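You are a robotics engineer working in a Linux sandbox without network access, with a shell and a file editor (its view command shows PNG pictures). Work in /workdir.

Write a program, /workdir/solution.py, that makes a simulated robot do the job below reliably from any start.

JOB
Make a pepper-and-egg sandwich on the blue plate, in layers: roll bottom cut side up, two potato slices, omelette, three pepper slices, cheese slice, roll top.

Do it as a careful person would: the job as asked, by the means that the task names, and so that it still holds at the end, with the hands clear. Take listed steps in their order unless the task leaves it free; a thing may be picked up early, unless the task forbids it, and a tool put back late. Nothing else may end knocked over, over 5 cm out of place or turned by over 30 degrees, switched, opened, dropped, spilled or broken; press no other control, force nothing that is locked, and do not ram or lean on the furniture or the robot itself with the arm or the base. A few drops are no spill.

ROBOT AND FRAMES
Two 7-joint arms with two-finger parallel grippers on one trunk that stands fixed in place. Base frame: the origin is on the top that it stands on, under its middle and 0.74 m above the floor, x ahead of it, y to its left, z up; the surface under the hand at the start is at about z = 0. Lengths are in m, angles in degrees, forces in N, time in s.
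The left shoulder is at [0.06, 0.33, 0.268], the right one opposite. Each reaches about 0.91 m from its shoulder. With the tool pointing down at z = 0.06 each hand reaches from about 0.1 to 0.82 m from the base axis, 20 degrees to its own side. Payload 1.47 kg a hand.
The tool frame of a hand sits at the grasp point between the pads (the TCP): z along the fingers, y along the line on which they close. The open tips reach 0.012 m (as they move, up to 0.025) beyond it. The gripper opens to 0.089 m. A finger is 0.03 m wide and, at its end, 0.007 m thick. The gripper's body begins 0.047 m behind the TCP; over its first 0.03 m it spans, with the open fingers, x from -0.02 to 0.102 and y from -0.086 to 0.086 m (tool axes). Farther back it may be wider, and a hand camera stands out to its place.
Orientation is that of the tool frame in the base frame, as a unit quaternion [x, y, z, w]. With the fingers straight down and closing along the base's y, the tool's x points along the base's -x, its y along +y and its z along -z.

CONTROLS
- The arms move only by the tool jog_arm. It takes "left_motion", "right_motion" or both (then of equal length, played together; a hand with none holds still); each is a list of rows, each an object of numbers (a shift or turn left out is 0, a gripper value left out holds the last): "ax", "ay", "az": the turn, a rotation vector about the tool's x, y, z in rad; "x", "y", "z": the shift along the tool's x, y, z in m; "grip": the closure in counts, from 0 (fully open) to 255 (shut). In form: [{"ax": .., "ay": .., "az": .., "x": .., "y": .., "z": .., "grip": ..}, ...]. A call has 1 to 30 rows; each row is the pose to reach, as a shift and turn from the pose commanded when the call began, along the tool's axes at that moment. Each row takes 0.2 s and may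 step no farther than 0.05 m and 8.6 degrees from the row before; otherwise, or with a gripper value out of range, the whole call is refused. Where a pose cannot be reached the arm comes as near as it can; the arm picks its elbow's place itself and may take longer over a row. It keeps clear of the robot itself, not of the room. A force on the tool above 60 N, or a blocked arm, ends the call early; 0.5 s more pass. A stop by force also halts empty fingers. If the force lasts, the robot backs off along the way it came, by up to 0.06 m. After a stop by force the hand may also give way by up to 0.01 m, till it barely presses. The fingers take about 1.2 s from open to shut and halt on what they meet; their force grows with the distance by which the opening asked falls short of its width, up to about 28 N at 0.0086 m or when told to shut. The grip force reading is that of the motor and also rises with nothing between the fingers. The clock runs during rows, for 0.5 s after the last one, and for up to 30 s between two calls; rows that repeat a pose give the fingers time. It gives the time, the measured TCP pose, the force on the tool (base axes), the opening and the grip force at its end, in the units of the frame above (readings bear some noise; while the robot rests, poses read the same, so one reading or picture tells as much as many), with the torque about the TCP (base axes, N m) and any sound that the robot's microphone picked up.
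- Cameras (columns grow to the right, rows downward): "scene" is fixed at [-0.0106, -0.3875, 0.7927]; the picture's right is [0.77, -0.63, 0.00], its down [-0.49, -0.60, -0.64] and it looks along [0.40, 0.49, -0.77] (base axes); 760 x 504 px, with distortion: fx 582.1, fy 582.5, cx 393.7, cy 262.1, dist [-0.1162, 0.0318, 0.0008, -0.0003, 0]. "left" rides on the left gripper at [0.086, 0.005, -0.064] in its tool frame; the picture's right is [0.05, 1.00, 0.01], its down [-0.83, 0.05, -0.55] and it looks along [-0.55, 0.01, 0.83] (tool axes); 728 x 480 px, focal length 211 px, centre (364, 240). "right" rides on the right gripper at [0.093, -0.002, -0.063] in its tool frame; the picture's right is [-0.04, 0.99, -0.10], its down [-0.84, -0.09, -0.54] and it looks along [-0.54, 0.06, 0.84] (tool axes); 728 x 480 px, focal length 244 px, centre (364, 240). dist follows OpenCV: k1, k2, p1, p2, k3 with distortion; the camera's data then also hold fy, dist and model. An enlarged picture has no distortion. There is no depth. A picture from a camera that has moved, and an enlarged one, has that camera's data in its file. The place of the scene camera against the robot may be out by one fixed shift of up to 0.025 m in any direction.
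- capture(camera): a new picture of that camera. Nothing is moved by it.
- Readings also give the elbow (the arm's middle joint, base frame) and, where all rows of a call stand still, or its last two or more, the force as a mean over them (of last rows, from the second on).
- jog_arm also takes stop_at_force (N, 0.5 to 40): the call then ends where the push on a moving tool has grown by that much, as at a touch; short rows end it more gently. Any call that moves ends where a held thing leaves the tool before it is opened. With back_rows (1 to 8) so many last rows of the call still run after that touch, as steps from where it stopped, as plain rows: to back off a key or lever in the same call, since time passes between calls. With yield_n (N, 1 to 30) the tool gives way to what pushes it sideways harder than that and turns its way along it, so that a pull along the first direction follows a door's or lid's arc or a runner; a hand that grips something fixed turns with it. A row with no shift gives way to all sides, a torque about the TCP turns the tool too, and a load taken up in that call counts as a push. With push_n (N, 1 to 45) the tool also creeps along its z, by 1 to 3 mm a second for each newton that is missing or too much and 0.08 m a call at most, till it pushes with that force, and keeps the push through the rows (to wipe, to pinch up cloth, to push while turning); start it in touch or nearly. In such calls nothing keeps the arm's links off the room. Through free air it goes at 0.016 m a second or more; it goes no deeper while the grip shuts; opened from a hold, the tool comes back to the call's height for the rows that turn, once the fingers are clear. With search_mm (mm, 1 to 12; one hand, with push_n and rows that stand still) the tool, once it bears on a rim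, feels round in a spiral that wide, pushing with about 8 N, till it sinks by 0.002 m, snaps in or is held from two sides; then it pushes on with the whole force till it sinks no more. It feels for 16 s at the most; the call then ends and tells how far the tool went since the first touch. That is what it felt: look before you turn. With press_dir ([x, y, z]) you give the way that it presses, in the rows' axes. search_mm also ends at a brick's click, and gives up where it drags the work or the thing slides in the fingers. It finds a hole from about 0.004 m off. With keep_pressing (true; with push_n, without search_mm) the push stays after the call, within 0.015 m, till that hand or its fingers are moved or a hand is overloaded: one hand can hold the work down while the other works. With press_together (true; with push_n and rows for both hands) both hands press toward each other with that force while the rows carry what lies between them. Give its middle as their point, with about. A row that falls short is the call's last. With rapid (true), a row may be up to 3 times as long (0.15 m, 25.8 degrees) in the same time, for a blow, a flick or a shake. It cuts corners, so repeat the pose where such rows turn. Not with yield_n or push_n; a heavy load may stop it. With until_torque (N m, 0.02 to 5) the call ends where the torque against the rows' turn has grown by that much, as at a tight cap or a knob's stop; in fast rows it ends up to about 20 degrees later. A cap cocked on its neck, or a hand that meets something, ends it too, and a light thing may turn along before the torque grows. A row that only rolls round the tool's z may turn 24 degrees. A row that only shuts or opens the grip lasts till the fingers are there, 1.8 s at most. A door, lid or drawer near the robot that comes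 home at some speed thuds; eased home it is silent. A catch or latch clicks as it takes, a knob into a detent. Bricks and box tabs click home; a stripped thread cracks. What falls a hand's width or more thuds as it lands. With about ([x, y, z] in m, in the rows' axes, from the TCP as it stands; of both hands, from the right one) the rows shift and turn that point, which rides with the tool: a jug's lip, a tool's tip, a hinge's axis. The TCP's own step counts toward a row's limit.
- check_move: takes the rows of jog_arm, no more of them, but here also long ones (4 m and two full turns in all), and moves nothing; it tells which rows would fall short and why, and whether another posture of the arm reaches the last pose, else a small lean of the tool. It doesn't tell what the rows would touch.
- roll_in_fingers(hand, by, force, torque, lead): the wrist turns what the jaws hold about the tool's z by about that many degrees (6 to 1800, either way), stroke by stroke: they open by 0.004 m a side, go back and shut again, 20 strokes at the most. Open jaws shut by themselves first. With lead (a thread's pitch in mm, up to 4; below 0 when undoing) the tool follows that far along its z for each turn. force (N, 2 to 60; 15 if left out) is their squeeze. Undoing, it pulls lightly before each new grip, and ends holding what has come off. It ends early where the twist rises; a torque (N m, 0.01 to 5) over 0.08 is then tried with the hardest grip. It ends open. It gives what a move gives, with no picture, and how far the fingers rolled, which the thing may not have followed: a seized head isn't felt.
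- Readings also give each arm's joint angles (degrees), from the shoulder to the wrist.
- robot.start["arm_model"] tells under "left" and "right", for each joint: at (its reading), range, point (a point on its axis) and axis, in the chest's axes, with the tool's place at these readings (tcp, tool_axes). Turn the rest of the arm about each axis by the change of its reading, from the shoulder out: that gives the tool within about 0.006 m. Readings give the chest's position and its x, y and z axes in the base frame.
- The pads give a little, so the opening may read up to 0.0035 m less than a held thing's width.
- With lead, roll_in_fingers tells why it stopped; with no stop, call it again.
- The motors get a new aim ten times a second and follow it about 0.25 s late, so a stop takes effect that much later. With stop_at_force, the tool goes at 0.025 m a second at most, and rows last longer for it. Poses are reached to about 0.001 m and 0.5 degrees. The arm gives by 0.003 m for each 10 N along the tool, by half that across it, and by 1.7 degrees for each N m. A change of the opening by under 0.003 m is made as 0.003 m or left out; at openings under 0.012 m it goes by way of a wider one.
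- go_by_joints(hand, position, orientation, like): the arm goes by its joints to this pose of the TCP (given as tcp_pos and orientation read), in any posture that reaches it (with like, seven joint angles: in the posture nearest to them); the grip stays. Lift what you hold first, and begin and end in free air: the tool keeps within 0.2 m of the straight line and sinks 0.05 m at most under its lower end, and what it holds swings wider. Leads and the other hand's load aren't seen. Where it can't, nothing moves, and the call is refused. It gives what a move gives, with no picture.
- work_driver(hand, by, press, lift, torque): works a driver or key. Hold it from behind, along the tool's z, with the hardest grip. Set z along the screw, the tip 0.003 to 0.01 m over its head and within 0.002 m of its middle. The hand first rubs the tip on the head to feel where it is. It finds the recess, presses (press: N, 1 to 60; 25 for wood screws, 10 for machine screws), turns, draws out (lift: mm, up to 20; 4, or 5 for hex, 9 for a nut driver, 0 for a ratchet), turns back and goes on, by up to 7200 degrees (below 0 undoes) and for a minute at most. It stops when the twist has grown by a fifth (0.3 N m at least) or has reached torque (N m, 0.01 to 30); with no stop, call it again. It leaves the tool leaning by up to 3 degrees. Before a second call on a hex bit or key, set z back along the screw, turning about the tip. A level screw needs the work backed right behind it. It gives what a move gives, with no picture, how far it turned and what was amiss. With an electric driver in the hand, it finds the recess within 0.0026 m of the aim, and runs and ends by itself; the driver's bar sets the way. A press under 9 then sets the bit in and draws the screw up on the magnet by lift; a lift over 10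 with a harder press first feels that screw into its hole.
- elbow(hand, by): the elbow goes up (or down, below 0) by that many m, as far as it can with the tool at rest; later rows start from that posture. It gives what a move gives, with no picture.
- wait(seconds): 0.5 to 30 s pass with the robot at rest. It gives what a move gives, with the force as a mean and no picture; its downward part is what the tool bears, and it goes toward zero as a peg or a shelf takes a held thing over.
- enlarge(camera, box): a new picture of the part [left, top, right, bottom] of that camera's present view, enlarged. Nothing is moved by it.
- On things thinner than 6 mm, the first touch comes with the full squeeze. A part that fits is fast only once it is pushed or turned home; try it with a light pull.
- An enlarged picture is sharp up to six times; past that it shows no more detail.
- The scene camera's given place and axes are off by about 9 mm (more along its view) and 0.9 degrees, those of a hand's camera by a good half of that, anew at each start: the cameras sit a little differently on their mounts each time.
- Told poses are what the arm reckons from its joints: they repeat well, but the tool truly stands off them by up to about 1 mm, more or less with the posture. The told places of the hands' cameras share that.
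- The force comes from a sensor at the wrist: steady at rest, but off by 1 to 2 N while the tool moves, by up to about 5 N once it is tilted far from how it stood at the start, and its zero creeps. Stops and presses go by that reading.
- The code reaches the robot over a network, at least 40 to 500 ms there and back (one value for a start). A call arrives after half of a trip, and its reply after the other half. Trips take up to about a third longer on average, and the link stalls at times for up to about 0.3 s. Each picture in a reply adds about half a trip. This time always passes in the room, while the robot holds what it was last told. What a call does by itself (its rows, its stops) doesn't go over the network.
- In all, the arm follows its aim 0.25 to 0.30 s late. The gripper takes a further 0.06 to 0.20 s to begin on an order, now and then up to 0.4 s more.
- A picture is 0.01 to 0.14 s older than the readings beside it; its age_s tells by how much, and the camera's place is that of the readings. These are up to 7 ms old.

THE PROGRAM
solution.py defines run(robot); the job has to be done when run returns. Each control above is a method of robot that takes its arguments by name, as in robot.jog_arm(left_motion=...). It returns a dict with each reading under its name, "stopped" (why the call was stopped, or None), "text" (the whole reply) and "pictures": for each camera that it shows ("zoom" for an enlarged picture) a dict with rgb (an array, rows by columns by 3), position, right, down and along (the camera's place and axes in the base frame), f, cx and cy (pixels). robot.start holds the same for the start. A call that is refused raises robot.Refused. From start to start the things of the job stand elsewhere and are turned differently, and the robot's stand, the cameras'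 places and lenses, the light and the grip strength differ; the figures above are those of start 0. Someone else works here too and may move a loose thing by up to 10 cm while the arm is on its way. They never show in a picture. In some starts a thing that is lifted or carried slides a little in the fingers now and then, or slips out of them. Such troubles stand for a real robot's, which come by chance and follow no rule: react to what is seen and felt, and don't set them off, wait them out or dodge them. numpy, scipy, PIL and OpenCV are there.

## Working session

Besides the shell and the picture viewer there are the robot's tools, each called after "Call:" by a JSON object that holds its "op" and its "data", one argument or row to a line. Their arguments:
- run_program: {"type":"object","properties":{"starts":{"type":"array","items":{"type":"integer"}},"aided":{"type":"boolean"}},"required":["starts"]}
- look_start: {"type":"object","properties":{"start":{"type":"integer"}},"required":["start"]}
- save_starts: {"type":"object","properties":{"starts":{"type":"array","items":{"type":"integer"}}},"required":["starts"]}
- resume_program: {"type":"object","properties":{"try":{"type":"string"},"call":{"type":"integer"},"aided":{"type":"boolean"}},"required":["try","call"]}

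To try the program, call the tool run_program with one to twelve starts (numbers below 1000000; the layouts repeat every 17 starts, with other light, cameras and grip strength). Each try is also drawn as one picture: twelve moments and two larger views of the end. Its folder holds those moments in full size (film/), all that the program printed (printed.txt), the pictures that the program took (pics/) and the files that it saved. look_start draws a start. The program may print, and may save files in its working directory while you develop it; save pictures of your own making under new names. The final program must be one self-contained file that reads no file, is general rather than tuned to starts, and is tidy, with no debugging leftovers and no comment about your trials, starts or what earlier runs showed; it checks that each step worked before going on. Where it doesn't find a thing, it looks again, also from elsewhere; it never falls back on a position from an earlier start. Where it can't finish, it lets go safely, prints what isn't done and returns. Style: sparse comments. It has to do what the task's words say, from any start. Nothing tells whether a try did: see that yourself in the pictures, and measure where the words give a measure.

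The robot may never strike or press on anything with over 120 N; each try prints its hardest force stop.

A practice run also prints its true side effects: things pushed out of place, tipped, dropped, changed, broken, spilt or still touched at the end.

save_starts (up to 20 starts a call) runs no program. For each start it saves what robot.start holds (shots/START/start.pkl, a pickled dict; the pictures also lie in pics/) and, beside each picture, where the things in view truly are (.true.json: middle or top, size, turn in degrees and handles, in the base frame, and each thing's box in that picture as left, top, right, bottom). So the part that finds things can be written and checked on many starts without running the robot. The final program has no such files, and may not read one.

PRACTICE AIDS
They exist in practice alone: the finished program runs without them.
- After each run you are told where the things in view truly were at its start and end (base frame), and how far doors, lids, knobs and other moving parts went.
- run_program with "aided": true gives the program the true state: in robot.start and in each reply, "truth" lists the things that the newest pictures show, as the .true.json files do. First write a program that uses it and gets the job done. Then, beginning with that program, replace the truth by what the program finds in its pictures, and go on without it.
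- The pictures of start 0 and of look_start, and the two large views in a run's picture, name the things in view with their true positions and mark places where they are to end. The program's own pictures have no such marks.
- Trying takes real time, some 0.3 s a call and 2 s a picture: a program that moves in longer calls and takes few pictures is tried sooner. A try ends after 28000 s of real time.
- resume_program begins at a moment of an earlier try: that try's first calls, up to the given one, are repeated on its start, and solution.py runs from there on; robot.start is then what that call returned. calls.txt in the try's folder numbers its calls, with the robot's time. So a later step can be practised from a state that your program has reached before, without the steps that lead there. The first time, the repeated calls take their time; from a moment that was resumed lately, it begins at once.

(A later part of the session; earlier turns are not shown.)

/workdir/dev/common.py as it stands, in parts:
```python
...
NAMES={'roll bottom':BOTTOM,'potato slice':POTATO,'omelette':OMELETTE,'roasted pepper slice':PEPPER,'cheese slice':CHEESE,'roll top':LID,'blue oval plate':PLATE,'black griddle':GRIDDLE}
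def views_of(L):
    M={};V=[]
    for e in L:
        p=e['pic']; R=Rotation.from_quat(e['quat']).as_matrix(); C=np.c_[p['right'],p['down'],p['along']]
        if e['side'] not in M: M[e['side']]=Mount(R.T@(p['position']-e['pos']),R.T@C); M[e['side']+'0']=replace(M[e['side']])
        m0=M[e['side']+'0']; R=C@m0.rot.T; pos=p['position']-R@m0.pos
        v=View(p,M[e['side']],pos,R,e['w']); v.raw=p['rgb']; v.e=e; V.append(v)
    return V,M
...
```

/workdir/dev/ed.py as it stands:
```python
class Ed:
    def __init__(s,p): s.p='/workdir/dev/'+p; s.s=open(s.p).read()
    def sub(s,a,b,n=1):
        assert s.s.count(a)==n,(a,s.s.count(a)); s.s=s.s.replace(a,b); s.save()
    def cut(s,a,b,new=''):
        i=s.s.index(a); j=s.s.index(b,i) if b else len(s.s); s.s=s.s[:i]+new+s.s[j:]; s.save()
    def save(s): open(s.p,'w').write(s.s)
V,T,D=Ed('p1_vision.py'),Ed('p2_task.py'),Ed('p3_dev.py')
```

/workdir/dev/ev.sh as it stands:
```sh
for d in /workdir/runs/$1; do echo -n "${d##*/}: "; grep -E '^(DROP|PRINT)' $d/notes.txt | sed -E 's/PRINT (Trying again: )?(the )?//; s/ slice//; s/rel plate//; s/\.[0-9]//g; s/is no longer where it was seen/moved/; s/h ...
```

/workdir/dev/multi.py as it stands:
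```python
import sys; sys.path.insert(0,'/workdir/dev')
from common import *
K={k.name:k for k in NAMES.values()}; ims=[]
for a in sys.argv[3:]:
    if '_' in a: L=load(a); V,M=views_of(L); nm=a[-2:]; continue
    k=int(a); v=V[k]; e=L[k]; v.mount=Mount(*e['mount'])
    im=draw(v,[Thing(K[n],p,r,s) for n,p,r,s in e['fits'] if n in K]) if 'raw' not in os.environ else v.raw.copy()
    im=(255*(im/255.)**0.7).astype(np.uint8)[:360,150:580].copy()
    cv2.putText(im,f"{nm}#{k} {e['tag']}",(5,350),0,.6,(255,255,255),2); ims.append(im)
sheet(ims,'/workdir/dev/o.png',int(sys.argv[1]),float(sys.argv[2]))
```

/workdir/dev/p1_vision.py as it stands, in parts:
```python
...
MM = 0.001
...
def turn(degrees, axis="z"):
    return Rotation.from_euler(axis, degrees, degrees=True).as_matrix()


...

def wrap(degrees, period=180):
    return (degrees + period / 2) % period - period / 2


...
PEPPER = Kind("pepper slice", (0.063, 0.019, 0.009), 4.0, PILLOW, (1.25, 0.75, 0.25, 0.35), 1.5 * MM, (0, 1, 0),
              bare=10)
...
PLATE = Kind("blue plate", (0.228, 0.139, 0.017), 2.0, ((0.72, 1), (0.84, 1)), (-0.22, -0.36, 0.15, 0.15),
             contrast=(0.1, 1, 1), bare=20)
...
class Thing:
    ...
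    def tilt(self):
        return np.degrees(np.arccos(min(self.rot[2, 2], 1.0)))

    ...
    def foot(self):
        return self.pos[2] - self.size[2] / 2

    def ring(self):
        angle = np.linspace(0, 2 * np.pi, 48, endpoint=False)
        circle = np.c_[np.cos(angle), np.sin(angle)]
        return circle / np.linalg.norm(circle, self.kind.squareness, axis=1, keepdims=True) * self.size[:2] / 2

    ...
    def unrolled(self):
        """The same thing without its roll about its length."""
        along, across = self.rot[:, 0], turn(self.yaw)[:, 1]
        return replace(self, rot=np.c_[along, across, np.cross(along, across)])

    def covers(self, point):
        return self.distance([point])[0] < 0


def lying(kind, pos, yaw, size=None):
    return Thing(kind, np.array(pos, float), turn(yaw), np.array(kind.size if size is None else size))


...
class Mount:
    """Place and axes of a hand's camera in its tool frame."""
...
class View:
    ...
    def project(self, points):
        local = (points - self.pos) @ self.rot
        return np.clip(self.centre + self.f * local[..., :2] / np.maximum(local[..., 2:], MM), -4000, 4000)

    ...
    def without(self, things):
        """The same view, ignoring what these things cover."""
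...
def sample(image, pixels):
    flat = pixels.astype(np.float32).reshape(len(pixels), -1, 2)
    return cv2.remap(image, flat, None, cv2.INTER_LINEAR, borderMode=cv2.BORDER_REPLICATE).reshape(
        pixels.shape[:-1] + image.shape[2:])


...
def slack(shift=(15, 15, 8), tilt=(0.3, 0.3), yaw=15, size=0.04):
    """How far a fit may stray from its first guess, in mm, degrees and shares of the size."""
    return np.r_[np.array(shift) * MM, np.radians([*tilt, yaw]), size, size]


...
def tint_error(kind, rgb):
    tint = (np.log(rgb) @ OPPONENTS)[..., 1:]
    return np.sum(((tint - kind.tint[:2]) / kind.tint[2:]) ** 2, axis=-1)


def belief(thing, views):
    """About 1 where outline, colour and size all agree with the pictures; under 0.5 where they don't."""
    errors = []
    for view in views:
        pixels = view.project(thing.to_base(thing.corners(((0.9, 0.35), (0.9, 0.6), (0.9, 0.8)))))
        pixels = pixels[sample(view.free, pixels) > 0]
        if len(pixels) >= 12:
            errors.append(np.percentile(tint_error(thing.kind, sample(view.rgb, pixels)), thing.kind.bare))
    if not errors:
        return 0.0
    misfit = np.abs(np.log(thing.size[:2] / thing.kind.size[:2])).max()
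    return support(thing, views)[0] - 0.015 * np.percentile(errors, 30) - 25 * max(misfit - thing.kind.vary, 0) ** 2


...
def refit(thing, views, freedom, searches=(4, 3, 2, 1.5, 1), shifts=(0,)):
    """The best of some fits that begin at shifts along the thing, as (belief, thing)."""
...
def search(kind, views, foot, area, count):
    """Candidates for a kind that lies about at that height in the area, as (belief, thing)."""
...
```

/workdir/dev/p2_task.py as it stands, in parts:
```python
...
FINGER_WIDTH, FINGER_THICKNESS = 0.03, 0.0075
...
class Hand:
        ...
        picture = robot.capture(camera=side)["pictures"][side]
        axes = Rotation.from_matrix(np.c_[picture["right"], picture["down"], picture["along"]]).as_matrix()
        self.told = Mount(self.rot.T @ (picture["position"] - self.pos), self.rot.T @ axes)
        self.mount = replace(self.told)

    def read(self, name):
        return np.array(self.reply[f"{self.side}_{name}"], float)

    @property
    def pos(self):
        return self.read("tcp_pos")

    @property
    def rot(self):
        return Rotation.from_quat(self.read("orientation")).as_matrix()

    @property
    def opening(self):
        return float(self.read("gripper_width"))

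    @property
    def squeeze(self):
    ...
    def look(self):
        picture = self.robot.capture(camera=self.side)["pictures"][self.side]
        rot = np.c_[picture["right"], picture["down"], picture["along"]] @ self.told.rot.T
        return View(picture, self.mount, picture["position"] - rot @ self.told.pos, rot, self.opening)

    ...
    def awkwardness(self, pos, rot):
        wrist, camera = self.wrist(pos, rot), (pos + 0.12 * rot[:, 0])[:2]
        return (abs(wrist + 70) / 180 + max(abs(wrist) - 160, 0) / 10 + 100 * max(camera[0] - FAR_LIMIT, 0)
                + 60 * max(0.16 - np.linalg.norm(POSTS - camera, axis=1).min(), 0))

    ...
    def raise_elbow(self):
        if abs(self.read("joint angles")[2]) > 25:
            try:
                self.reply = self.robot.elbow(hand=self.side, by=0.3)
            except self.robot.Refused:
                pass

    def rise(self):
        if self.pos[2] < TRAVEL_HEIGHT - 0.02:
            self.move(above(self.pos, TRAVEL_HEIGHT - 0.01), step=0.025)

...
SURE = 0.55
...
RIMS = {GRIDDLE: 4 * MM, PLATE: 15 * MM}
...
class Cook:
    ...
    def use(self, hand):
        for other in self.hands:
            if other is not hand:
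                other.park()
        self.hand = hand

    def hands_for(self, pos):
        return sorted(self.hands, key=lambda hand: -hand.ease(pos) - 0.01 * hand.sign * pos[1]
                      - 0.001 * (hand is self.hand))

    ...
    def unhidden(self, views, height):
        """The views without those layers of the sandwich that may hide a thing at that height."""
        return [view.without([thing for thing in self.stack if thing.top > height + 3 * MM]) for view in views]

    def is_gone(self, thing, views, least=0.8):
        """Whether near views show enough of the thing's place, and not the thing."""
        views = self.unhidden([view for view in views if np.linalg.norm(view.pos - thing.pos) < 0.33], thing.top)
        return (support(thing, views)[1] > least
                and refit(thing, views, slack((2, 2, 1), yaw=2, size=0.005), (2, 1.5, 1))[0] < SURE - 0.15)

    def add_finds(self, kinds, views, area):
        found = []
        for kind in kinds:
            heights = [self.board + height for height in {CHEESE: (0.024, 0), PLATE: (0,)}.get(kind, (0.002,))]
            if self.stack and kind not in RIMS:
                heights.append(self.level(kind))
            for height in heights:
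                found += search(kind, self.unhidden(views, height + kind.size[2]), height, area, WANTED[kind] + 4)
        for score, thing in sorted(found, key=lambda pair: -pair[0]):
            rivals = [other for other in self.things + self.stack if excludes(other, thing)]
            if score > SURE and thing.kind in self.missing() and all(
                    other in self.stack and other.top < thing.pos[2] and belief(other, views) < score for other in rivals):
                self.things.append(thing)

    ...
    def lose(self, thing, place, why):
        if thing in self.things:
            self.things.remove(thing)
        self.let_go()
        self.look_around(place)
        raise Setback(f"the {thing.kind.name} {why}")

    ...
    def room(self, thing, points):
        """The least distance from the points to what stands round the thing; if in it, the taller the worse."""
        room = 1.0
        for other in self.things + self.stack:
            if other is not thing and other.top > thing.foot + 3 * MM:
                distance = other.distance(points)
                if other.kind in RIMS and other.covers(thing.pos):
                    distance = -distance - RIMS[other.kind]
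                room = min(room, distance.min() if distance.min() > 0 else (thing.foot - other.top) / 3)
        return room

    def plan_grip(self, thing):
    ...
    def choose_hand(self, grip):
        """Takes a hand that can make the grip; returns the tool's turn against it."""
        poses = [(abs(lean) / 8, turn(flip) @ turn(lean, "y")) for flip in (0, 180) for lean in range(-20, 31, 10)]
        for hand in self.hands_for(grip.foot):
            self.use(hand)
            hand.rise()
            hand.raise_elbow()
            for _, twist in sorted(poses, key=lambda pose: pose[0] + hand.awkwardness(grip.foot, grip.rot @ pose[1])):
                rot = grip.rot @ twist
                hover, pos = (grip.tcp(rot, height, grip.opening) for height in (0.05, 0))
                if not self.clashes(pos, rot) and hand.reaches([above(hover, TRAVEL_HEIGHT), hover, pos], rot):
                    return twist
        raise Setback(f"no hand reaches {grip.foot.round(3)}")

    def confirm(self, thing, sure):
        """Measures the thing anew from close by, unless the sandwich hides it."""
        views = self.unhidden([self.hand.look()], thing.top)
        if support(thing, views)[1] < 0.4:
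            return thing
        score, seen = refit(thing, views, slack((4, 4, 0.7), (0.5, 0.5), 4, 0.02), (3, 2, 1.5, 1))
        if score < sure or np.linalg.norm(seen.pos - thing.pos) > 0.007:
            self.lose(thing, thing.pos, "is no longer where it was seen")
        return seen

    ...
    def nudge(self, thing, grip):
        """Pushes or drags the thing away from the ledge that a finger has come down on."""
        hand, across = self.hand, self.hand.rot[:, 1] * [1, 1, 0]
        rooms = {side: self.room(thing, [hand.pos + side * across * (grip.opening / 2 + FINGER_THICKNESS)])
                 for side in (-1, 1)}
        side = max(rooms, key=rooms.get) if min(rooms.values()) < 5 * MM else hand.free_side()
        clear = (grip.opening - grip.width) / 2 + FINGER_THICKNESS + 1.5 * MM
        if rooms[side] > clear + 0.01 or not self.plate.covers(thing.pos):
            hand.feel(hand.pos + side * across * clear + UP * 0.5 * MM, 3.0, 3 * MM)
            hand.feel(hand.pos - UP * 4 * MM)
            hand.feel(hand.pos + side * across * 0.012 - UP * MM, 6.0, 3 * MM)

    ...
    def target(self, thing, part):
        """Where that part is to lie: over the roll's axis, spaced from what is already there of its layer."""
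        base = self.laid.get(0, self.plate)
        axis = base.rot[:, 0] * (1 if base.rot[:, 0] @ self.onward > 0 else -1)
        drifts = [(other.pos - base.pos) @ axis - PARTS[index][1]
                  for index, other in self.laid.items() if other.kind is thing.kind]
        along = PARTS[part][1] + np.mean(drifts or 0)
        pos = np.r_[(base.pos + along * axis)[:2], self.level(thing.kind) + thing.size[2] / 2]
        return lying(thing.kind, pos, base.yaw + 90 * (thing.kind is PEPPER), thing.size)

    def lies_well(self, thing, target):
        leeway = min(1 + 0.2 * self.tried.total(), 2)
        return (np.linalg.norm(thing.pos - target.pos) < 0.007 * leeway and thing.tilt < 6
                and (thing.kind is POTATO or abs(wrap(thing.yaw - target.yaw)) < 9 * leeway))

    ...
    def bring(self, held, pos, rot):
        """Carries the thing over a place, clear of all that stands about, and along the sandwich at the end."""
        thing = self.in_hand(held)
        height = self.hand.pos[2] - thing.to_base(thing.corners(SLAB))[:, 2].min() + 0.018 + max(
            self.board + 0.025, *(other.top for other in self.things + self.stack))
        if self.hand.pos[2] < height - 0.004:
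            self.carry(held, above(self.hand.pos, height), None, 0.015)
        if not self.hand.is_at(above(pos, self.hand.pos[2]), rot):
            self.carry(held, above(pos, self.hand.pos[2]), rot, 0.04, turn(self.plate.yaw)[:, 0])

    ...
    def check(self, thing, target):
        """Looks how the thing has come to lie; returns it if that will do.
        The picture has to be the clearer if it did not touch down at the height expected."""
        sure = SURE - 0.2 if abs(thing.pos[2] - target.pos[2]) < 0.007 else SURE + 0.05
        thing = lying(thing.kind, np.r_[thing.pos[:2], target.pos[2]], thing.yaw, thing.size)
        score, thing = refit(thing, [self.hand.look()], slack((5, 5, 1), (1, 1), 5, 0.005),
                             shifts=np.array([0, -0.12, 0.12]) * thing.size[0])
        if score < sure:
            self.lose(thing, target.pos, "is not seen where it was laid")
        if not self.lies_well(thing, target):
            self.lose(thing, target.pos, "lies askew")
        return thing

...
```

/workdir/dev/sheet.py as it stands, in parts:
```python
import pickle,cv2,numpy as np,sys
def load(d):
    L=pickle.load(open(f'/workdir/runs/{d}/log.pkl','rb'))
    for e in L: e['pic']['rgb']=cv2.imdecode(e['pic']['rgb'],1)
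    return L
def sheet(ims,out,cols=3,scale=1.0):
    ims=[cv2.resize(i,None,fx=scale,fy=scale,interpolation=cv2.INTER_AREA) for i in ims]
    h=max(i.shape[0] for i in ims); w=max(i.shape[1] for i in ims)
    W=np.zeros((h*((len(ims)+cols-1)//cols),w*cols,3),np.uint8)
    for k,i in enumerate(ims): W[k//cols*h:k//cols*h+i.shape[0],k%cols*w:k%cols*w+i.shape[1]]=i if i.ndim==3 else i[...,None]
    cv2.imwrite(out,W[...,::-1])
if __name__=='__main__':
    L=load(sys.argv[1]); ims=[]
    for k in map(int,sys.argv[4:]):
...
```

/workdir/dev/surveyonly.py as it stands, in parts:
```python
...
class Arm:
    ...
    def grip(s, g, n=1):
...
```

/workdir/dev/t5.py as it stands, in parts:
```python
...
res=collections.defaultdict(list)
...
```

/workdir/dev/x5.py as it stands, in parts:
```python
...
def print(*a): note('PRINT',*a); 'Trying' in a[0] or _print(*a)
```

Call:
{"op": "run_program", "data": {
  "starts": [43,50,59,62,66],
  "aided": true
}}

```text
start 43: the program ran to its end; ended at 594 s after 290 calls; force stops 0; side effects: none; picture: runs/030_start43/film.png
truly, at the start (base frame, m): roll bottom middle [0.574, 0.147, 0.013], turned -176.0 degrees; potato slice middle [0.363, -0.298, 0.019], turned -179.0 degrees; potato slice middle [0.44, -0.31, 0.019], turned -26.0 degrees; omelette middle [0.298, -0.248, 0.021], turned -98.0 degrees; roasted pepper slice middle [0.367, -0.201, 0.018], turned -54.0 degrees; roasted pepper slice middle [0.414, -0.192, 0.018], turned -79.0 degrees; roasted pepper slice middle [0.46, -0.199, 0.018], turned 125.0 degrees; cheese slice middle [0.3, 0.225, 0.038], turned -174.0 degrees; roll top middle [0.55, 0.281, 0.022], turned -11.0 degrees; blue oval plate middle [0.357, -0.006, 0.018], turned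 -105.0 degrees; black griddle middle [0.364, -0.255, 0.016], turned 84.0 degrees; cheddar block middle [0.3, 0.231, 0.022], turned -173.0 degrees; beech cutting board middle [0.376, -0.019, 0.004], turned -94.0 degrees
truly, at the end (base frame, m): roll bottom middle [0.357, -0.006, 0.023], turned 76.0 degrees; potato slice middle [0.347, -0.041, 0.037], turned -104.0 degrees; omelette middle [0.355, -0.005, 0.05], turned -105.0 degrees; roasted pepper slice middle [0.367, 0.028, 0.062], turned -15.0 degrees; roasted pepper slice middle [0.347, -0.04, 0.062], turned -16.0 degrees; roasted pepper slice middle [0.356, -0.005, 0.062], turned 165.0 degrees; cheese slice middle [0.3, 0.225, 0.038], turned -174.0 degrees; roll top middle [0.55, 0.281, 0.022], turned -11.0 degrees; blue oval plate middle [0.357, -0.006, 0.018], turned -105.0 degrees; black griddle middle [0.364, -0.255, 0.016], turned 84.0 degrees; cheddar block middle [0.3, 0.231, 0.022], turned -173.0 degrees; beech cutting board middle [0.376, -0.019, 0.004], turned -94.0 degrees

start 50: the program ran to its end; ended at 519 s after 289 calls; force stops 0; side effects: none; picture: runs/030_start50/film.png
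truly, at the start (base frame, m): roll bottom middle [0.55, 0.145, 0.01], turned 51.0 degrees; potato slice middle [0.336, -0.313, 0.015], turned 149.0 degrees; potato slice middle [0.411, -0.296, 0.015], turned -28.0 degrees; omelette middle [0.264, -0.225, 0.016], turned -98.0 degrees; roasted pepper slice middle [0.349, -0.164, 0.013], turned 68.0 degrees; roasted pepper slice middle [0.382, -0.189, 0.013], turned 47.0 degrees; roasted pepper slice middle [0.438, -0.199, 0.013], turned -150.0 degrees; cheese slice middle [0.3, 0.245, 0.033], turned -104.0 degrees; roll top middle [0.4, 0.252, 0.019], turned -84.0 degrees; blue oval plate middle [0.341, 0.025, 0.014], turned -92.0 degrees; black griddle middle [0.334, -0.233, 0.011], turned 84.0 degrees; cheddar block middle [0.296, 0.247, 0.018], turned 84.0 degrees; beech cutting board middle [0.362, -0.008, 0.0], turned -96.0 degrees
truly, at the end (base frame, m): roll bottom middle [0.339, 0.029, 0.019], turned -94.0 degrees; potato slice middle [0.336, -0.01, 0.033], turned 86.0 degrees; omelette middle [0.339, 0.028, 0.046], turned -94.0 degrees; roasted pepper slice middle [0.345, 0.023, 0.058], turned 177.0 degrees; roasted pepper slice middle [0.344, -0.013, 0.058], turned -2.0 degrees; roasted pepper slice middle [0.34, 0.061, 0.058], turned -3.0 degrees; cheese slice middle [0.3, 0.245, 0.033], turned -104.0 degrees; roll top middle [0.4, 0.252, 0.019], turned -84.0 degrees; blue oval plate middle [0.341, 0.025, 0.014], turned -92.0 degrees; black griddle middle [0.334, -0.233, 0.011], turned 84.0 degrees; cheddar block middle [0.296, 0.247, 0.018], turned 84.0 degrees; beech cutting board middle [0.362, -0.008, 0.0], turned -96.0 degrees

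start 59: the program ran to its end; ended at 602 s after 280 calls; force stops 0; side effects: none; picture: runs/030_start59/film.png
truly, at the start (base frame, m): roll bottom middle [0.3, -0.315, 0.018], turned 101.0 degrees; potato slice middle [0.373, -0.325, 0.015], turned 73.0 degrees; potato slice middle [0.454, -0.351, 0.015], turned -55.0 degrees; omelette middle [0.415, 0.083, 0.013], turned 96.0 degrees; roasted pepper slice middle [0.345, -0.257, 0.014], turned -76.0 degrees; roasted pepper slice middle [0.405, -0.223, 0.014], turned -90.0 degrees; roasted pepper slice middle [0.439, -0.242, 0.014], turned -84.0 degrees; cheese slice middle [0.198, 0.132, 0.033], turned 88.0 degrees; roll top middle [0.385, 0.281, 0.019], turned 87.0 degrees; blue oval plate middle [0.296, -0.049, 0.014], turned -85.0 degrees; beech cutting board middle [0.326, -0.075, 0.0], turned -83.0 degrees; black griddle middle [0.36, -0.295, 0.012], turned 97.0 degrees; cheddar block middle [0.201, 0.132, 0.018], turned -94.0 degrees
truly, at the end (base frame, m): roll bottom middle [0.296, -0.048, 0.019], turned 95.0 degrees; potato slice middle [0.294, -0.014, 0.033], turned 95.0 degrees; potato slice middle [0.3, -0.086, 0.033], turned -83.0 degrees; omelette middle [0.296, -0.048, 0.046], turned 95.0 degrees; roasted pepper slice middle [0.289, -0.014, 0.058], turned -175.0 degrees; roasted pepper slice middle [0.297, -0.05, 0.058], turned 4.0 degrees; roasted pepper slice middle [0.305, -0.129, 0.041], turned -94.0 degrees; cheese slice middle [0.198, 0.132, 0.033], turned 88.0 degrees; roll top middle [0.385, 0.282, 0.019], turned 87.0 degrees; blue oval plate middle [0.296, -0.049, 0.014], turned -85.0 degrees; beech cutting board middle [0.326, -0.075, 0.0], turned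 -83.0 degrees; black griddle middle [0.36, -0.295, 0.012], turned 97.0 degrees; cheddar block middle [0.201, 0.132, 0.018], turned -94.0 degrees
Not finished: no pepper slice is to be seen. Still to be laid: pepper slice.

start 62: the program ran to its end; ended at 708 s after 341 calls; force stops 0; side effects: none; picture: runs/030_start62/film.png
truly, at the start (base frame, m): roll bottom middle [0.514, 0.186, 0.008], turned -19.0 degrees; potato slice middle [0.312, -0.172, 0.013], turned 41.0 degrees; potato slice middle [0.231, -0.199, 0.013], turned -121.0 degrees; omelette middle [0.393, -0.241, 0.015], turned 96.0 degrees; roasted pepper slice middle [0.309, -0.312, 0.012], turned 49.0 degrees; roasted pepper slice middle [0.276, -0.278, 0.012], turned 83.0 degrees; roasted pepper slice middle [0.227, -0.278, 0.012], turned -55.0 degrees; cheese slice middle [0.254, 0.257, 0.032], turned 86.0 degrees; roll top middle [0.343, 0.247, 0.017], turned 90.0 degrees; blue oval plate middle [0.315, 0.039, 0.012], turned -79.0 degrees; black griddle middle [0.322, -0.245, 0.01], turned -93.0 degrees; beech cutting board middle [0.33, -0.004, -0.002], turned -92.0 degrees
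truly, at the end (base frame, m): roll bottom middle [0.316, 0.039, 0.017], turned -78.0 degrees; potato slice middle [0.309, 0.074, 0.031], turned 102.0 degrees; omelette middle [0.316, 0.039, 0.044], turned 102.0 degrees; roasted pepper slice middle [0.329, -0.041, 0.039], turned 104.0 degrees; roasted pepper slice middle [0.307, 0.074, 0.056], turned 12.0 degrees; roasted pepper slice middle [0.317, 0.039, 0.056], turned 12.0 degrees; cheese slice middle [0.254, 0.257, 0.032], turned 86.0 degrees; roll top middle [0.343, 0.247, 0.017], turned 90.0 degrees; blue oval plate middle [0.315, 0.039, 0.012], turned -79.0 degrees; black griddle middle [0.322, -0.245, 0.01], turned -93.0 degrees; beech cutting board middle [0.33, -0.004, -0.002], turned -92.0 degrees
Not finished: no pepper slice is to be seen. Still to be laid: pepper slice.

start 66: the program ran to its end; ended at 649 s after 321 calls; force stops 0; side effects: none; picture: runs/030_start66/film.png
truly, at the start (base frame, m): roll bottom middle [0.471, 0.027, 0.011], turned -93.0 degrees; potato slice middle [0.421, -0.306, 0.012], turned 12.0 degrees; potato slice middle [0.504, -0.287, 0.012], turned -14.0 degrees; omelette middle [0.327, -0.256, 0.014], turned -88.0 degrees; roasted pepper slice middle [0.369, -0.179, 0.011], turned -43.0 degrees; roasted pepper slice middle [0.432, -0.179, 0.011], turned -68.0 degrees; roasted pepper slice middle [0.475, -0.165, 0.011], turned 138.0 degrees; cheese slice middle [0.232, 0.188, 0.027], turned 111.0 degrees; roll top middle [0.316, 0.263, 0.016], turned -35.0 degrees; blue oval plate middle [0.34, -0.004, 0.011], turned -79.0 degrees; black griddle middle [0.397, -0.254, 0.009], turned 101.0 degrees; beech cutting board middle [0.38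, -0.036, -0.003], turned -82.0 degrees; cheddar block middle [0.228, 0.187, 0.013], turned -84.0 degrees
truly, at the end (base frame, m): roll bottom middle [0.341, -0.001, 0.016], turned -77.0 degrees; potato slice middle [0.333, 0.034, 0.029], turned 103.0 degrees; omelette middle [0.341, -0.001, 0.042], turned -78.0 degrees; roasted pepper slice middle [0.34, -0.003, 0.054], turned 12.0 degrees; roasted pepper slice middle [0.334, 0.031, 0.054], turned 12.0 degrees; roasted pepper slice middle [0.355, -0.081, 0.038], turned 104.0 degrees; cheese slice middle [0.232, 0.188, 0.027], turned 111.0 degrees; roll top middle [0.316, 0.263, 0.016], turned -35.0 degrees; blue oval plate middle [0.34, -0.004, 0.011], turned -79.0 degrees; black griddle middle [0.397, -0.254, 0.009], turned 101.0 degrees; beech cutting board middle [0.38, -0.036, -0.003], turned -82.0 degrees; cheddar block middle [0.228, 0.187, 0.013], turned -84.0 degrees
Not finished: no pepper slice is to be seen. Still to be laid: pepper slice.
```

```bash
cd /workdir; bash dev/ev.sh '030*' | cut -c1-330; cat dev/common.py; for r in 59 62 66; do grep -E '^update|DROP' runs/030_start$r/notes.txt | tail -5; done
```

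```text
030_start43: omelette moved. DROP pepper  [-106 -9 79] DROP pepper  [-92 -16 89] DROP pepper  [-127 -20 91] 
030_start50: DROP pepper  [-114 -13 85] DROP pepper  [-86 -2 94] DROP pepper  [-71 -1 96] 
030_start59: DROP pepper  [-102 -4 82] DROP pepper  [-76 -6 93] Not finished: no pepper is to be seen. Still to be laid: pepper slice. 
030_start62: potato slipped!. DROP pepper  [-116 9 82] DROP pepper  [-82 -0 90] Not finished: no pepper is to be seen. Still to be laid: pepper slice. 
030_start66: DROP pepper  [-82 0 82] DROP pepper  [-66 -4 92] Not finished: no pepper is to be seen. Still to be laid: pepper slice. 
import sys,glob,os,time
sys.path.insert(0,'/workdir/dev')
from sheet import *
for f in sorted(glob.glob('/workdir/dev/p[12]_*.py')): exec(compile(open(f).read(),f,'exec'))
np.set_printoptions(precision=1,suppress=True,linewidth=200)
NAMES={'roll bottom':BOTTOM,'potato slice':POTATO,'omelette':OMELETTE,'roasted pepper slice':PEPPER,'cheese slice':CHEESE,'roll top':LID,'blue oval plate':PLATE,'black griddle':GRIDDLE}
def views_of(L):
    M={};V=[]
    for e in L:
        p=e['pic']; R=Rotation.from_quat(e['quat']).as_matrix(); C=np.c_[p['right'],p['down'],p['along']]
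        if e['side'] not in M: M[e['side']]=Mount(R.T@(p['position']-e['pos']),R.T@C); M[e['side']+'0']=replace(M[e['side']])
        m0=M[e['side']+'0']; R=C@m0.rot.T; pos=p['position']-R@m0.pos
        v=View(p,M[e['side']],pos,R,e['w']); v.raw=p['rgb']; v.e=e; V.append(v)
    return V,M
def truths(L):
    out=[]
    for e in L:
        for t in e['truth']:
            if t['name'] in NAMES and not any(o.kind is NAMES[t['name']] and np.linalg.norm(o.pos-t['centre'])<.004 for o in out):
                o=lying(NAMES[t['name']],t['centre'],t['yaw'],t['size']); o.ttilt=t['tilt']; out.append(o)
    return out
def draw(v,things,k=1):
    im=cv2.resize(v.raw,None,fx=k,fy=k,interpolation=cv2.INTER_CUBIC); m=cv2.resize(v.free,None,fx=k,fy=k)
    im[m==0]=im[m==0]//2+np.uint8([0,0,70])
    for t in things:
        for p in outline(t,v)[1]: cv2.circle(im,tuple(int(round((x+.5)*k-.5)) for x in p),1,(0,255,0),-1)
    return im
update [26, 27, 28]
DROP pepper slice rel plate [-76.5 -6.7 93.2]
update [35, 36, 37]
update [42, 43, 44, 45, 46, 47, 48, 49]
update [50, 51, 52, 53, 54, 55, 56, 57]
update [31, 32, 33]
DROP pepper slice rel plate [-82.0 -0.8 90.8]
update [40, 41, 42]
update [47, 48, 49, 50, 51, 52, 53, 54]
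update [55, 56, 57, 58, 59, 60, 61, 62]
DROP pepper slice rel plate [-66.8 -4.3 92.7]
update [35, 36, 37]
update [42, 43, 44, 45, 46, 47, 48, 49]
update [54, 55, 56, 57, 58, 59, 60, 61]
update [62, 63, 64, 65, 66, 67, 68, 69]
```

```bash
cd /workdir; raw=1 python3 dev/multi.py 3 1 030_start59 35 36 37; python3 - <<'E'
import sys; sys.path.insert(0,'dev')
from common import *
for r,k in (('030_start59',35),('030_start62',40),('030_start66',35),('030_start66',54)):
    L=load(r); print(r,[(t['centre'],t['tilt']) for t in L[k]['truth'] if 'pepper' in t['name']])
print(L[k]['truth'][0].keys())
E
```

```text
030_start59 [([0.289, -0.014, 0.058], 0), ([0.405, -0.223, 0.014], 0), ([0.305, -0.129, 0.041], 63)]
030_start62 [([0.329, -0.041, 0.039], 64), ([0.307, 0.074, 0.056], 0), ([0.323, -0.095, 0.017], 18)]
030_start66 [([0.333, 0.036, 0.06], 84), ([0.432, -0.179, 0.011], 0), ([0.357, -0.082, 0.039], 61)]
030_start66 [([0.34, -0.003, 0.054], 0), ([0.334, 0.031, 0.054], 0), ([0.355, -0.081, 0.038], 58)]
dict_keys(['name', 'centre', 'size', 'yaw', 'tilt', 'foot_top_z'])
```

View /workdir/dev/o.png

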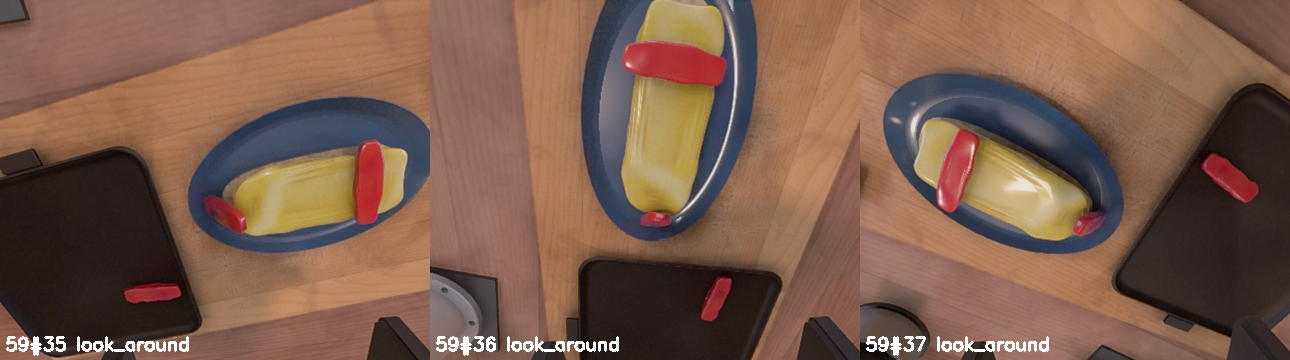

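```bash
cd /workdir; awk '/DROP pepper/{c++} c>=1' runs/030_start66/notes.txt | grep -v -E ' S (roll b|potato|omel)|griddle|roll top|cheese|blue plate|carry|is_gone' | sed 's/ slice//' | cut -c1-140 | head -48
```

```text
DROP pepper rel plate [-82.3 0.3 82.4]
update [26, 27, 28]
    b0.96  pepper [431.9 -179.0 11.1] y112 t0 s[67.0 20.4] ERR [-0.1 -0.0 0.1] y0 t0
    b0.91  pepper [475.5 -165.7 10.5] y138 t0 s[68.2 20.6] ERR [0.5 -0.7 -0.5] y0 t0
    b0.60  pepper [341.0 -82.6 19.4] y162 t0 s[67.0 17.5] ERR [-1.0 1.4 1.4] y0 t-112
PRINT Trying again: the pepper slipped.
GRIP right (90, 0) merit -17.9 gaps 5.0 lean -0
  feel True left [0.8 0.4 7.9] t280.5 [341.8 -82.2 37.8] w71.6/70.9 g0.6 Fz0.4
    close t284.2 [341.8 -81.5 40.6] w64.3/61.8 g6.7 Fz2.5
  pinch 61.8 True t284.2 [341.8 -81.5 40.6] w64.3/61.8 g6.7 Fz2.5 right [ 19   4  22 149  -4  27 -28]
  feel True left [0.1 0.2 15.0] t294.4 [332.9 32.7 82.6] w64.0/61.8 g6.6 Fz0.6
  #32 check b0.79 v1.0 d[0.3 -1.4 0.2] pepper [332.6 32.8 53.6] y-169 t0 s[67.2 17.5] ERR [-0.4 -3.2 -6.4] y0 t-84
GRIP right (0, 0) merit 12.0 gaps 13.0 lean -0
  #33 confirm b0.92 v1.0 d[0.3 -0.3 -0.1] pepper [475.5 -165.2 10.4] y138 t0 s[68.0 20.6] ERR [0.5 -0.2 -0.6] y0 t0
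  feel True left [-0.2 -0.1 3.8] t313.9 [475.4 -165.2 31.0] w33.5/33.6 g0.2 Fz0.1
  #34 confirm b0.91 v1.0 d[-0.2 0.2 -0.2] pepper [475.5 -165.5 10.3] y138 t0 s[68.0 20.5] ERR [0.5 -0.5 -0.7] y0 t0
    close t317.4 [475.8 -164.9 34.3] w19.2/16.5 g9.6 Fz2.8
  pinch 16.5 True t317.4 [475.8 -164.9 34.3] w19.2/16.5 g9.6 Fz2.8 right [  10   16   11  133   -6   31 -112]
DROP pepper rel plate [-66.8 -4.3 92.7]
update [35, 36, 37]
    b0.96  pepper [431.9 -179.0 11.1] y112 t0 s[67.0 20.4] ERR [-0.1 -0.0 0.1] y0 t0
PRINT Trying again: the pepper slipped.
GRIP right (0, 0) merit 9.5 gaps 14.0 lean -0
  #38 confirm b0.96 v1.0 d[0.3 -0.3 -0.2] pepper [432.0 -178.6 10.9] y112 t0 s[66.4 20.2] ERR [0.0 0.4 -0.1] y-0 t0
  feel True left [0.4 -0.5 3.5] t357.2 [432.5 -179.2 31.1] w34.4/34.4 g0.0 Fz0.1
  #39 confirm b0.92 v1.0 d[-0.2 -0.3 -0.3] pepper [432.3 -178.7 10.6] y112 t0 s[66.7 20.1] ERR [0.3 0.3 -0.4] y-0 t0
    close t360.1 [432.2 -179.6 33.4] w19.2/16.2 g11.7 Fz0.0
    close t361.4 [432.1 -179.6 33.3] w19.6/17.1 g6.6 Fz-0.2
  pinch 16.2 True t361.4 [432.1 -179.6 33.3] w19.6/17.1 g6.6 Fz-0.2 right [ 12   9   9 143  -2  27 -88]
  feel True left [0.7 0.7 14.2] t376.9 [334.7 32.0 83.1] w19.6/17.1 g7.6 Fz0.9
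  #41 check b0.85 v1.0 d[-0.5 0.5 -0.6] pepper [334.5 31.5 52.8] y-169 t0 s[66.9 20.4] ERR [0.5 0.5 -1.2] y-1 t0
update [42, 43, 44, 45, 46, 47, 48, 49]
    b0.71  pepper [327.4 54.2 53.1] y11 t0 s[68.1 19.0] ERR [-1.6 0.2 -0.9] y-0 t0
    b0.63 S pepper [334.5 31.5 52.8] y-169 t0 s[66.9 20.4] ERR [0.5 0.5 -1.2] y-1 t0
GRIP left (90, -0.009) merit -0.4 gaps 10.5 lean -0
  #50 confirm b0.68 v1.0 d[0.4 -1.5 0.1] pepper [328.1 52.8 53.2] y10 t0 s[68.1 19.2] ERR [-0.9 -1.2 -0.8] y-1 t0
  feel False left [0.3 -0.3 -0.1] t469.3 [326.2 61.3 61.7] w77.5/77.5 g0.1 Fz0.2
  #51 confirm b0.73 v1.0 d[0.3 0.4 -0.1] pepper [328.3 53.2 53.1] y11 t0 s[67.6 19.0] ERR [-0.7 -0.8 -0.9] y-0 t0
    close t472.8 [326.2 61.7 71.2] w65.2/63.3 g6.5 Fz2.5
  pinch 63.3 True t472.8 [326.2 61.7 71.2] w65.2/63.3 g6.5 Fz2.5 left [ 42  -1   3 147   0  34 -34]
  feel True left [0.7 -0.3 7.6] t482.1 [339.0 4.9 72.0] w65.2/63.3 g6.1 Fz1.2
  #53 check b0.78 v1.0 d[-0.9 1.7 0.3] pepper [339.5 -2.5 53.7] y12 t0 s[68.2 19.0] ERR [-0.5 0.5 -0.3] y-0 t0
update [54, 55, 56, 57, 58, 59, 60, 61]
    b0.69 S pepper [334.5 31.5 52.8] y-169 t0 s[66.9 20.4] ERR [0.5 0.5 -1.2] y-1 t0
    b0.69 S pepper [339.5 -2.5 53.7] y12 t0 s[68.2 19.0] ERR [-0.5 0.5 -0.3] y-0 t0
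update [62, 63, 64, 65, 66, 67, 68, 69]
    b0.71 S pepper [334.5 31.5 52.8] y-169 t0 s[66.9 20.4] ERR [0.5 0.5 -1.2] y-1 t0
    b0.80 S pepper [339.5 -2.5 53.7] y12 t0 s[68.2 19.0] ERR [-0.5 0.5 -0.3] y-0 t0
```

```bash
cd /workdir/dev; python3 - <<'E'
from ed import *
V.sub('''    def ring(self):
''','''    @property
    def peak(self):
        return self.pos[2] + np.abs(self.rot[2]) @ self.size / 2

    def ring(self):
''')
V.cut('''        """The same thing without its roll''','''    def covers(''','''        """The same thing rolled about its length till it lies flat or stands on edge."""
        along, across = self.rot[:, 0], turn(self.yaw)[:, 1]
        order = [0, 1, 2] if abs(self.rot[:, 1] @ across) > 0.57 else [0, 2, 1]
        return replace(self, rot=np.c_[along, across, np.cross(along, across)], size=self.size[order])

''')
V.sub("misfit = np.abs(np.log(thing.size[:2] / thing.kind.size[:2])).max()","misfit = np.abs(np.log(np.sort(thing.size) / np.sort(thing.kind.size))).max()")
V.s+='''

def red_lumps(views, space):
    """Guesses at pepper slices in any pose, from where in the space the views see red."""
    grid = np.stack(np.meshgrid(*(np.arange(*span, 3 * MM) for span in space), indexing="ij"), -1)
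    votes = sum(sample(view.free * np.sign(10 - tint_error(PEPPER, view.rgb)), view.project(grid)) for view in views)
    labels, _ = ndimage.label(votes > 1.5)
    for label in np.flatnonzero(np.bincount(labels.ravel()) > 60)[1:]:
        points = grid[labels == label]
        x, y, z = np.linalg.eigh(np.cov(points.T))[1][:, -1]
        for roll in (0, 60, 120):
            rot = Rotation.from_euler("ZY", [np.arctan2(y, x), -np.arcsin(z)]).as_matrix() @ turn(roll, "x")
            yield Thing(PEPPER, points.mean(axis=0), rot, np.array(PEPPER.size))
'''
V.save()
E
cat > t8.py <<'E'
import sys,re; sys.path.insert(0,'/workdir/dev')
from common import *
K={k.name:k for k in NAMES.values()}
cases=[]
for f in sorted(glob.glob('/workdir/runs/0*/notes.txt')):
    r=f.split('/')[-2]
    if r<'026' or (len(sys.argv)>1 and not re.search(sys.argv[1],r)): continue
    L=None
    for m in re.finditer(r'^update (\[.*\])\n((?:    b.*\n)*)',open(f).read(),re.M):
        idx=eval(m.group(1))
        if idx[0]==0: continue
        if L is None: L=load(r); V,M=views_of(L)
        tr={tuple(t['centre']):t for i in idx for t in L[i]['truth'] if 'pepper sl' in t['name'] and 15<t['tilt']<165}
        if not tr: continue
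        views=[V[i] for i in idx]
        for v in views: v.mount=Mount(*v.e['mount'])
        isS=[' S ' in l for l in m.group(2).splitlines()]
        things=[Thing(K[n],p,ro,s) for n,p,ro,s in L[idx[0]]['fits']][-len(isS):]
        t=list(tr.values())[0]
        stack=[x for x,s in zip(things,isS) if s]
        known=[x for x in things if x.kind is PEPPER and np.linalg.norm(x.pos-t['centre'])>.012]
        plate=[x for x in things if x.kind is PLATE][0]
        t0=time.time(); res=[]
        area=[(c-.22,c+.22) for c in t['centre'][:2]]
        for g in red_lumps([v.without(known) for v in views],[*area,(plate.foot,plate.foot+.085)]):
            vs=[v.without([s for s in stack if s.top>g.peak+.003]) for v in views]
            b,th=refit(g,vs,slack((12,12,12),(40,25),25,0.03),(10,7,5,3,2,1.5,1)); res.append((b,th,g))
        old=[l.split()[0] for l,x in zip(m.group(2).splitlines(),things) if x.kind is PEPPER and x not in known]
        if not res: print(r,idx[0],len(idx),'tilt',t['tilt'],old,'none'); continue
        b,th,g=max(res,key=lambda p:p[0]); u=th.unrolled()
        print(r[:4]+r[-2:],idx[0],len(idx),'tilt',t['tilt'],*old,f'n{len(res)//3} b{b:.2f} g',((g.pos-t['centre'])*1000).round().astype(int),'e',((th.pos-t['centre'])*1000).round().astype(int),f"t{th.tilt:.0f} u{u.tilt:.0f} y{wrap(u.yaw-t['yaw']):.0f}",(u.size*1000).round().astype(int),f'{time.time()-t0:.1f}s')
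E
python3 t8.py
```

```text
026_40 40 3 tilt 19 b0.69 n1 b0.79 g [ 2 -1  3] e [ 2  0 -1] t32 u27 y-3 [60 19  9] 0.2s
027_46 50 3 tilt 62 b0.55 n1 b0.80 g [1 0 0] e [ 0 -1  1] t124 u6 y-0 [68  9 19] 0.2s
027_46 54 3 tilt 62 b0.62 n1 b0.82 g [0 0 0] e [ 0  1 -1] t55 u5 y0 [68  9 19] 0.2s
027_46 58 3 tilt 60 b0.82 n1 b0.82 g [0 0 0] e [-1 -1  0] t126 u3 y-0 [68 19  9] 0.2s
027_46 62 3 tilt 60 b0.64 n1 b0.81 g [0 0 0] e [ 0  1 -1] t54 u4 y-0 [68 19  9] 0.2s
027_46 66 3 tilt 60 b0.81 n1 b0.81 g [0 0 0] e [ 0  1 -1] t53 u3 y-1 [68 19  9] 0.2s
027_46 70 3 tilt 59 b0.64 n1 b0.82 g [ 0  0 -1] e [-1 -1  1] t127 u3 y0 [68 19  9] 0.2s
027_46 74 3 tilt 59 b0.64 n1 b0.82 g [ 1  0 -1] e [ 0 -1  1] t128 u2 y0 [68 19  9] 0.2s
027_46 78 3 tilt 60 b0.62 n1 b0.83 g [1 0 0] e [ 0 -1  2] t126 u2 y0 [68 19  9] 0.2s
028_50 55 3 tilt 40 b0.90 n1 b0.90 g [1 0 6] e [1 0 0] t32 u0 y-0 [65 19  9] 0.2s
028_50 63 3 tilt 45 b0.94 n1 b0.94 g [3 0 6] e [1 0 0] t2 u0 y-1 [66 19  9] 0.2s
028_50 67 3 tilt 54 b0.95 n1 b0.95 g [1 0 5] e [ 1  0 -1] t50 u0 y0 [66 19  9] 0.2s
028_50 72 3 tilt 85 n1 b0.71 g [1 0 4] e [ 0 -2  5] t100 u1 y-0 [64  9 19] 0.2s
028_50 75 8 tilt 85 n1 b0.64 g [2 0 0] e [ 2  0 -1] t70 u0 y-0 [66  9 18] 0.5s
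028_50 83 8 tilt 85 n1 b0.68 g [2 0 1] e [ 1  0 -1] t79 u1 y-0 [66  9 18] 0.5s
028_59 53 3 tilt 25 b0.74 n1 b0.87 g [ 2 -1  5] e [-1  0  1] t14 u1 y-1 [65 19  9] 0.2s
028_59 57 3 tilt 25 b0.73 n1 b0.87 g [ 2 -1  5] e [-1  0  2] t175 u1 y-2 [65 19  9] 0.2s
028_59 61 3 tilt 25 b0.72 n1 b0.87 g [ 3 -1  5] e [-1  0  3] t174 u1 y-2 [64 19  9] 0.2s
030_43 39 3 tilt 35 b0.90 n1 b0.90 g [0 0 0] e [ 0 -1  1] t147 u33 y-1 [65 20  9] 0.2s
030_50 26 3 tilt 21 b0.69 n1 b0.85 g [ 0 -4  2] e [0 1 3] t151 u16 y1 [67 19  9] 0.2s
030_59 35 3 tilt 63 n1 b0.83 g [-1  2  1] e [-1  1  1] t63 u62 y-2 [64 20  9] 0.2s
030_59 42 8 tilt 63 n2 b0.67 g [-1  3 11] e [ 0 -1  1] t117 u62 y4 [63 18  9] 0.6s
030_59 50 8 tilt 63 n1 b0.69 g [-1  0  7] e [-1  0  1] t61 u61 y1 [62 19  9] 0.5s
030_62 31 3 tilt 18 b0.89 n1 b0.89 g [-1  1  4] e [-1  0  1] t147 u19 y0 [64 18  9] 0.2s
030_62 40 3 tilt 64 n1 b0.74 g [ 0  2 -1] e [ 0  0 -1] t63 u63 y-1 [62 19  9] 0.2s
030_62 47 8 tilt 63 n1 b0.70 g [ 0  2 -2] e [0 0 0] t62 u62 y1 [60 18  9] 0.5s
030_62 55 8 tilt 63 n1 b0.74 g [ 1 -1 -1] e [ 0  0 -1] t63 u63 y1 [60 19  9] 0.5s
030_66 26 3 tilt 112 b0.60 n1 b0.76 g [ 1 -3  2] e [-2 -1 -2] t65 u1 y-0 [68  9 19] 0.2s
030_66 35 3 tilt 84 n3 b0.79 g [  23 -115  -22] e [  23 -117  -23] t60 u60 y-88 [65 20  9] 0.4s
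030_66 42 8 tilt 58 n1 b0.68 g [-1  1 -3] e [-1  0 -1] t58 u58 y1 [66 20  9] 0.5s
030_66 54 8 tilt 58 n1 b0.67 g [-2  1 -3] e [-1  0 -1] t58 u58 y0 [66 20  9] 0.5s
030_66 62 8 tilt 58 n1 b0.72 g [ 0 -2  0] e [-1  0 -1] t57 u57 y-0 [66 19  9] 0.5s
```

```bash
cd /workdir/dev; python3 - <<'E'
from ed import *
T.sub('''        """Looks how the thing has come to lie; returns it if that will do.
        The picture has to be the clearer if it did not touch down at the height expected."""
        sure = SURE - 0.2 if abs(thing.pos[2] - target.pos[2]) < 0.007 else SURE + 0.05
''','''        """Looks how the thing has come to lie; returns it if that will do."""
        if abs(thing.pos[2] - target.pos[2]) > 6.5 * MM:
            self.lose(thing, target.pos, "did not touch down at the height expected")
''')
T.sub('''        if score < sure:
            self.lose(thing, target.pos, "is not seen''','''        if score < SURE - 0.15:
            self.lose(thing, target.pos, "is not seen''')
T.sub("< 0.33], thing.top)","< 0.33], thing.peak)")
T.sub("views = self.unhidden([self.hand.look()], thing.top)","views = self.unhidden([self.hand.look()], thing.peak)")
T.sub("self.board + 0.025, *(other.top for other in self.things + self.stack))","self.board + 0.025, *(other.peak for other in self.things + self.stack))")
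T.sub('''    def add_finds(self, kinds, views, area):
        found = []
''','''    def fallen_peppers(self, views, area):
        known = [thing for thing in self.things + self.stack if thing.kind is PEPPER]
        for guess in red_lumps([view.without(known) for view in views], [*area, (self.board, self.board + 0.085)]):
            score, thing = refit(guess, self.unhidden(views, guess.peak), slack((12, 12, 12), (40, 25), 25, 0.03),
                                 (10, 7, 5, 3, 2, 1.5, 1))
            yield score - 0.04, thing.unrolled()

    def add_finds(self, kinds, views, area):
        found = list(self.fallen_peppers(views, area)) if self.stack and PEPPER in kinds else []
''')
T.cut('''            if other is not thing and other.top > thing.foot + 3 * MM:''','''        return room
''','''            low = points[points[:, 2] < other.top - 3 * MM]
            if other is not thing and len(low):
                distance = other.distance(low)
                if other.kind in RIMS and other.covers(thing.pos):
                    distance = -distance - RIMS[other.kind]
                room = min(room, distance.min() if distance.min() > 0 else (low[:, 2].min() - other.top) / 3)
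''')
T.sub('''        rooms = {side: self.room(thing, [hand.pos + side * across * (grip.opening / 2 + FINGER_THICKNESS)])''','''        rooms = {side: self.room(thing, grip.foot[None] + side * across * (grip.opening / 2 + FINGER_THICKNESS))''')
T.cut('''        poses = [(abs(lean) / 8''','''                rot = grip.rot @ twist
                hover''','''        twists = [turn(flip) @ turn(lean, "y") for flip in (0, 180) for lean in range(-20, 31, 10)]
        for hand in self.hands_for(grip.foot):
            self.use(hand)
            hand.rise()
            hand.raise_elbow()
            for twist in sorted(twists, key=lambda twist: slant(twist) / 8 + max(slant(grip.rot @ twist) - 30, 0) / 4
                                + hand.awkwardness(grip.foot, grip.rot @ twist)):
''')
V.sub('''def wrap(''','''def slant(rot):
    return np.degrees(np.arccos(min(abs(rot[2, 2]), 1.0)))


def wrap(''')
V.sub("return np.degrees(np.arccos(min(self.rot[2, 2], 1.0)))","return slant(self.rot)")
T.sub('''        """Where that part is to lie: over the roll's axis, spaced from what is already there of its layer."""''','''        """Where that part is to lie: over the roll's axis, spaced from what is already there of its layer.
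        A slice that stands on edge is to lean so that it tips over."""''')
T.sub('''        return lying(thing.kind, pos, base.yaw + 90 * (thing.kind is PEPPER), thing.size)
''','''        rot = turn(base.yaw + 90 * (thing.kind is PEPPER)) @ turn(35 * (thing.size[2] > thing.size[1]), "x")
        return replace(thing, pos=pos, rot=rot)
''')
T.sub("< 0.007 * leeway and thing.tilt < 6","< 0.007 * leeway and max(thing.tilt, target.tilt) < 6")
E
cd ..; grep -n -E 'wait' runs/030_start59/calls.txt | cut -c1-100; grep -n -E 'wait' runs/030_start66/calls.txt | cut -c1-100;  grep -n -E 'wait' runs/028_start50/calls.txt | cut -c1-100; cat dev/x1.py dev/x2.py
```

```text
142:142 286.1 s wait
190:190 374.3 s wait
136:136 252.1 s wait
182:182 325.0 s wait
79:79 160.1 s wait
124:124 231.0 s wait
147:147 268.1 s wait
172:172 310.8 s wait
251:251 446.9 s wait
309:309 534.3 s wait
396:396 682.1 s wait

def run(robot):
    h=Hand(robot,'right'); l=Hand(robot,'left')
    t=Thing(LID,np.array([.1688,.2131,.0202]),np.array(ROT),np.array(LID.size))
    def table():
      print('left',l.read('joint angles'))
      for name,R in (('tilt',t.rot),('flat',turn(91))):
        for a in (0,180):
          out=[]
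          for lean in (0,10,20,30):
            rot=R@downward(a); rot=max((rot@turn(s*lean,'y') for s in (1,-1)),key=lambda r:r[1,2])
            s=''
            for z in (0.145,0.12,0.09,0.03):
              p=t.pos-rot[:,2]*.02; p[2]=z
              r=robot.check_move(right_motion=[h.row(p,rot)])
              s+='+' if 'in reach' in r['text'] else '-'
            out.append(f'{lean}:{s}')
          print(name,a,*out)
      return r
    r=table(); print({k:v for k,v in r.items() if k!='text'})
    l.reply=robot.elbow(hand='left',by=0.3); table()
    l.travel(np.array([0.2,0.68,0.3]),downward(150));l.reply=robot.elbow(hand='left',by=0.3); table(); l.look()
    l.travel(np.array([0.47,0.42,0.3]),downward(90)); l.reply=robot.elbow(hand='left',by=0.3);table()
for k in (POTATO,OMELETTE,PEPPER,CHEESE): PINCH[k]+=2.5*MM
```

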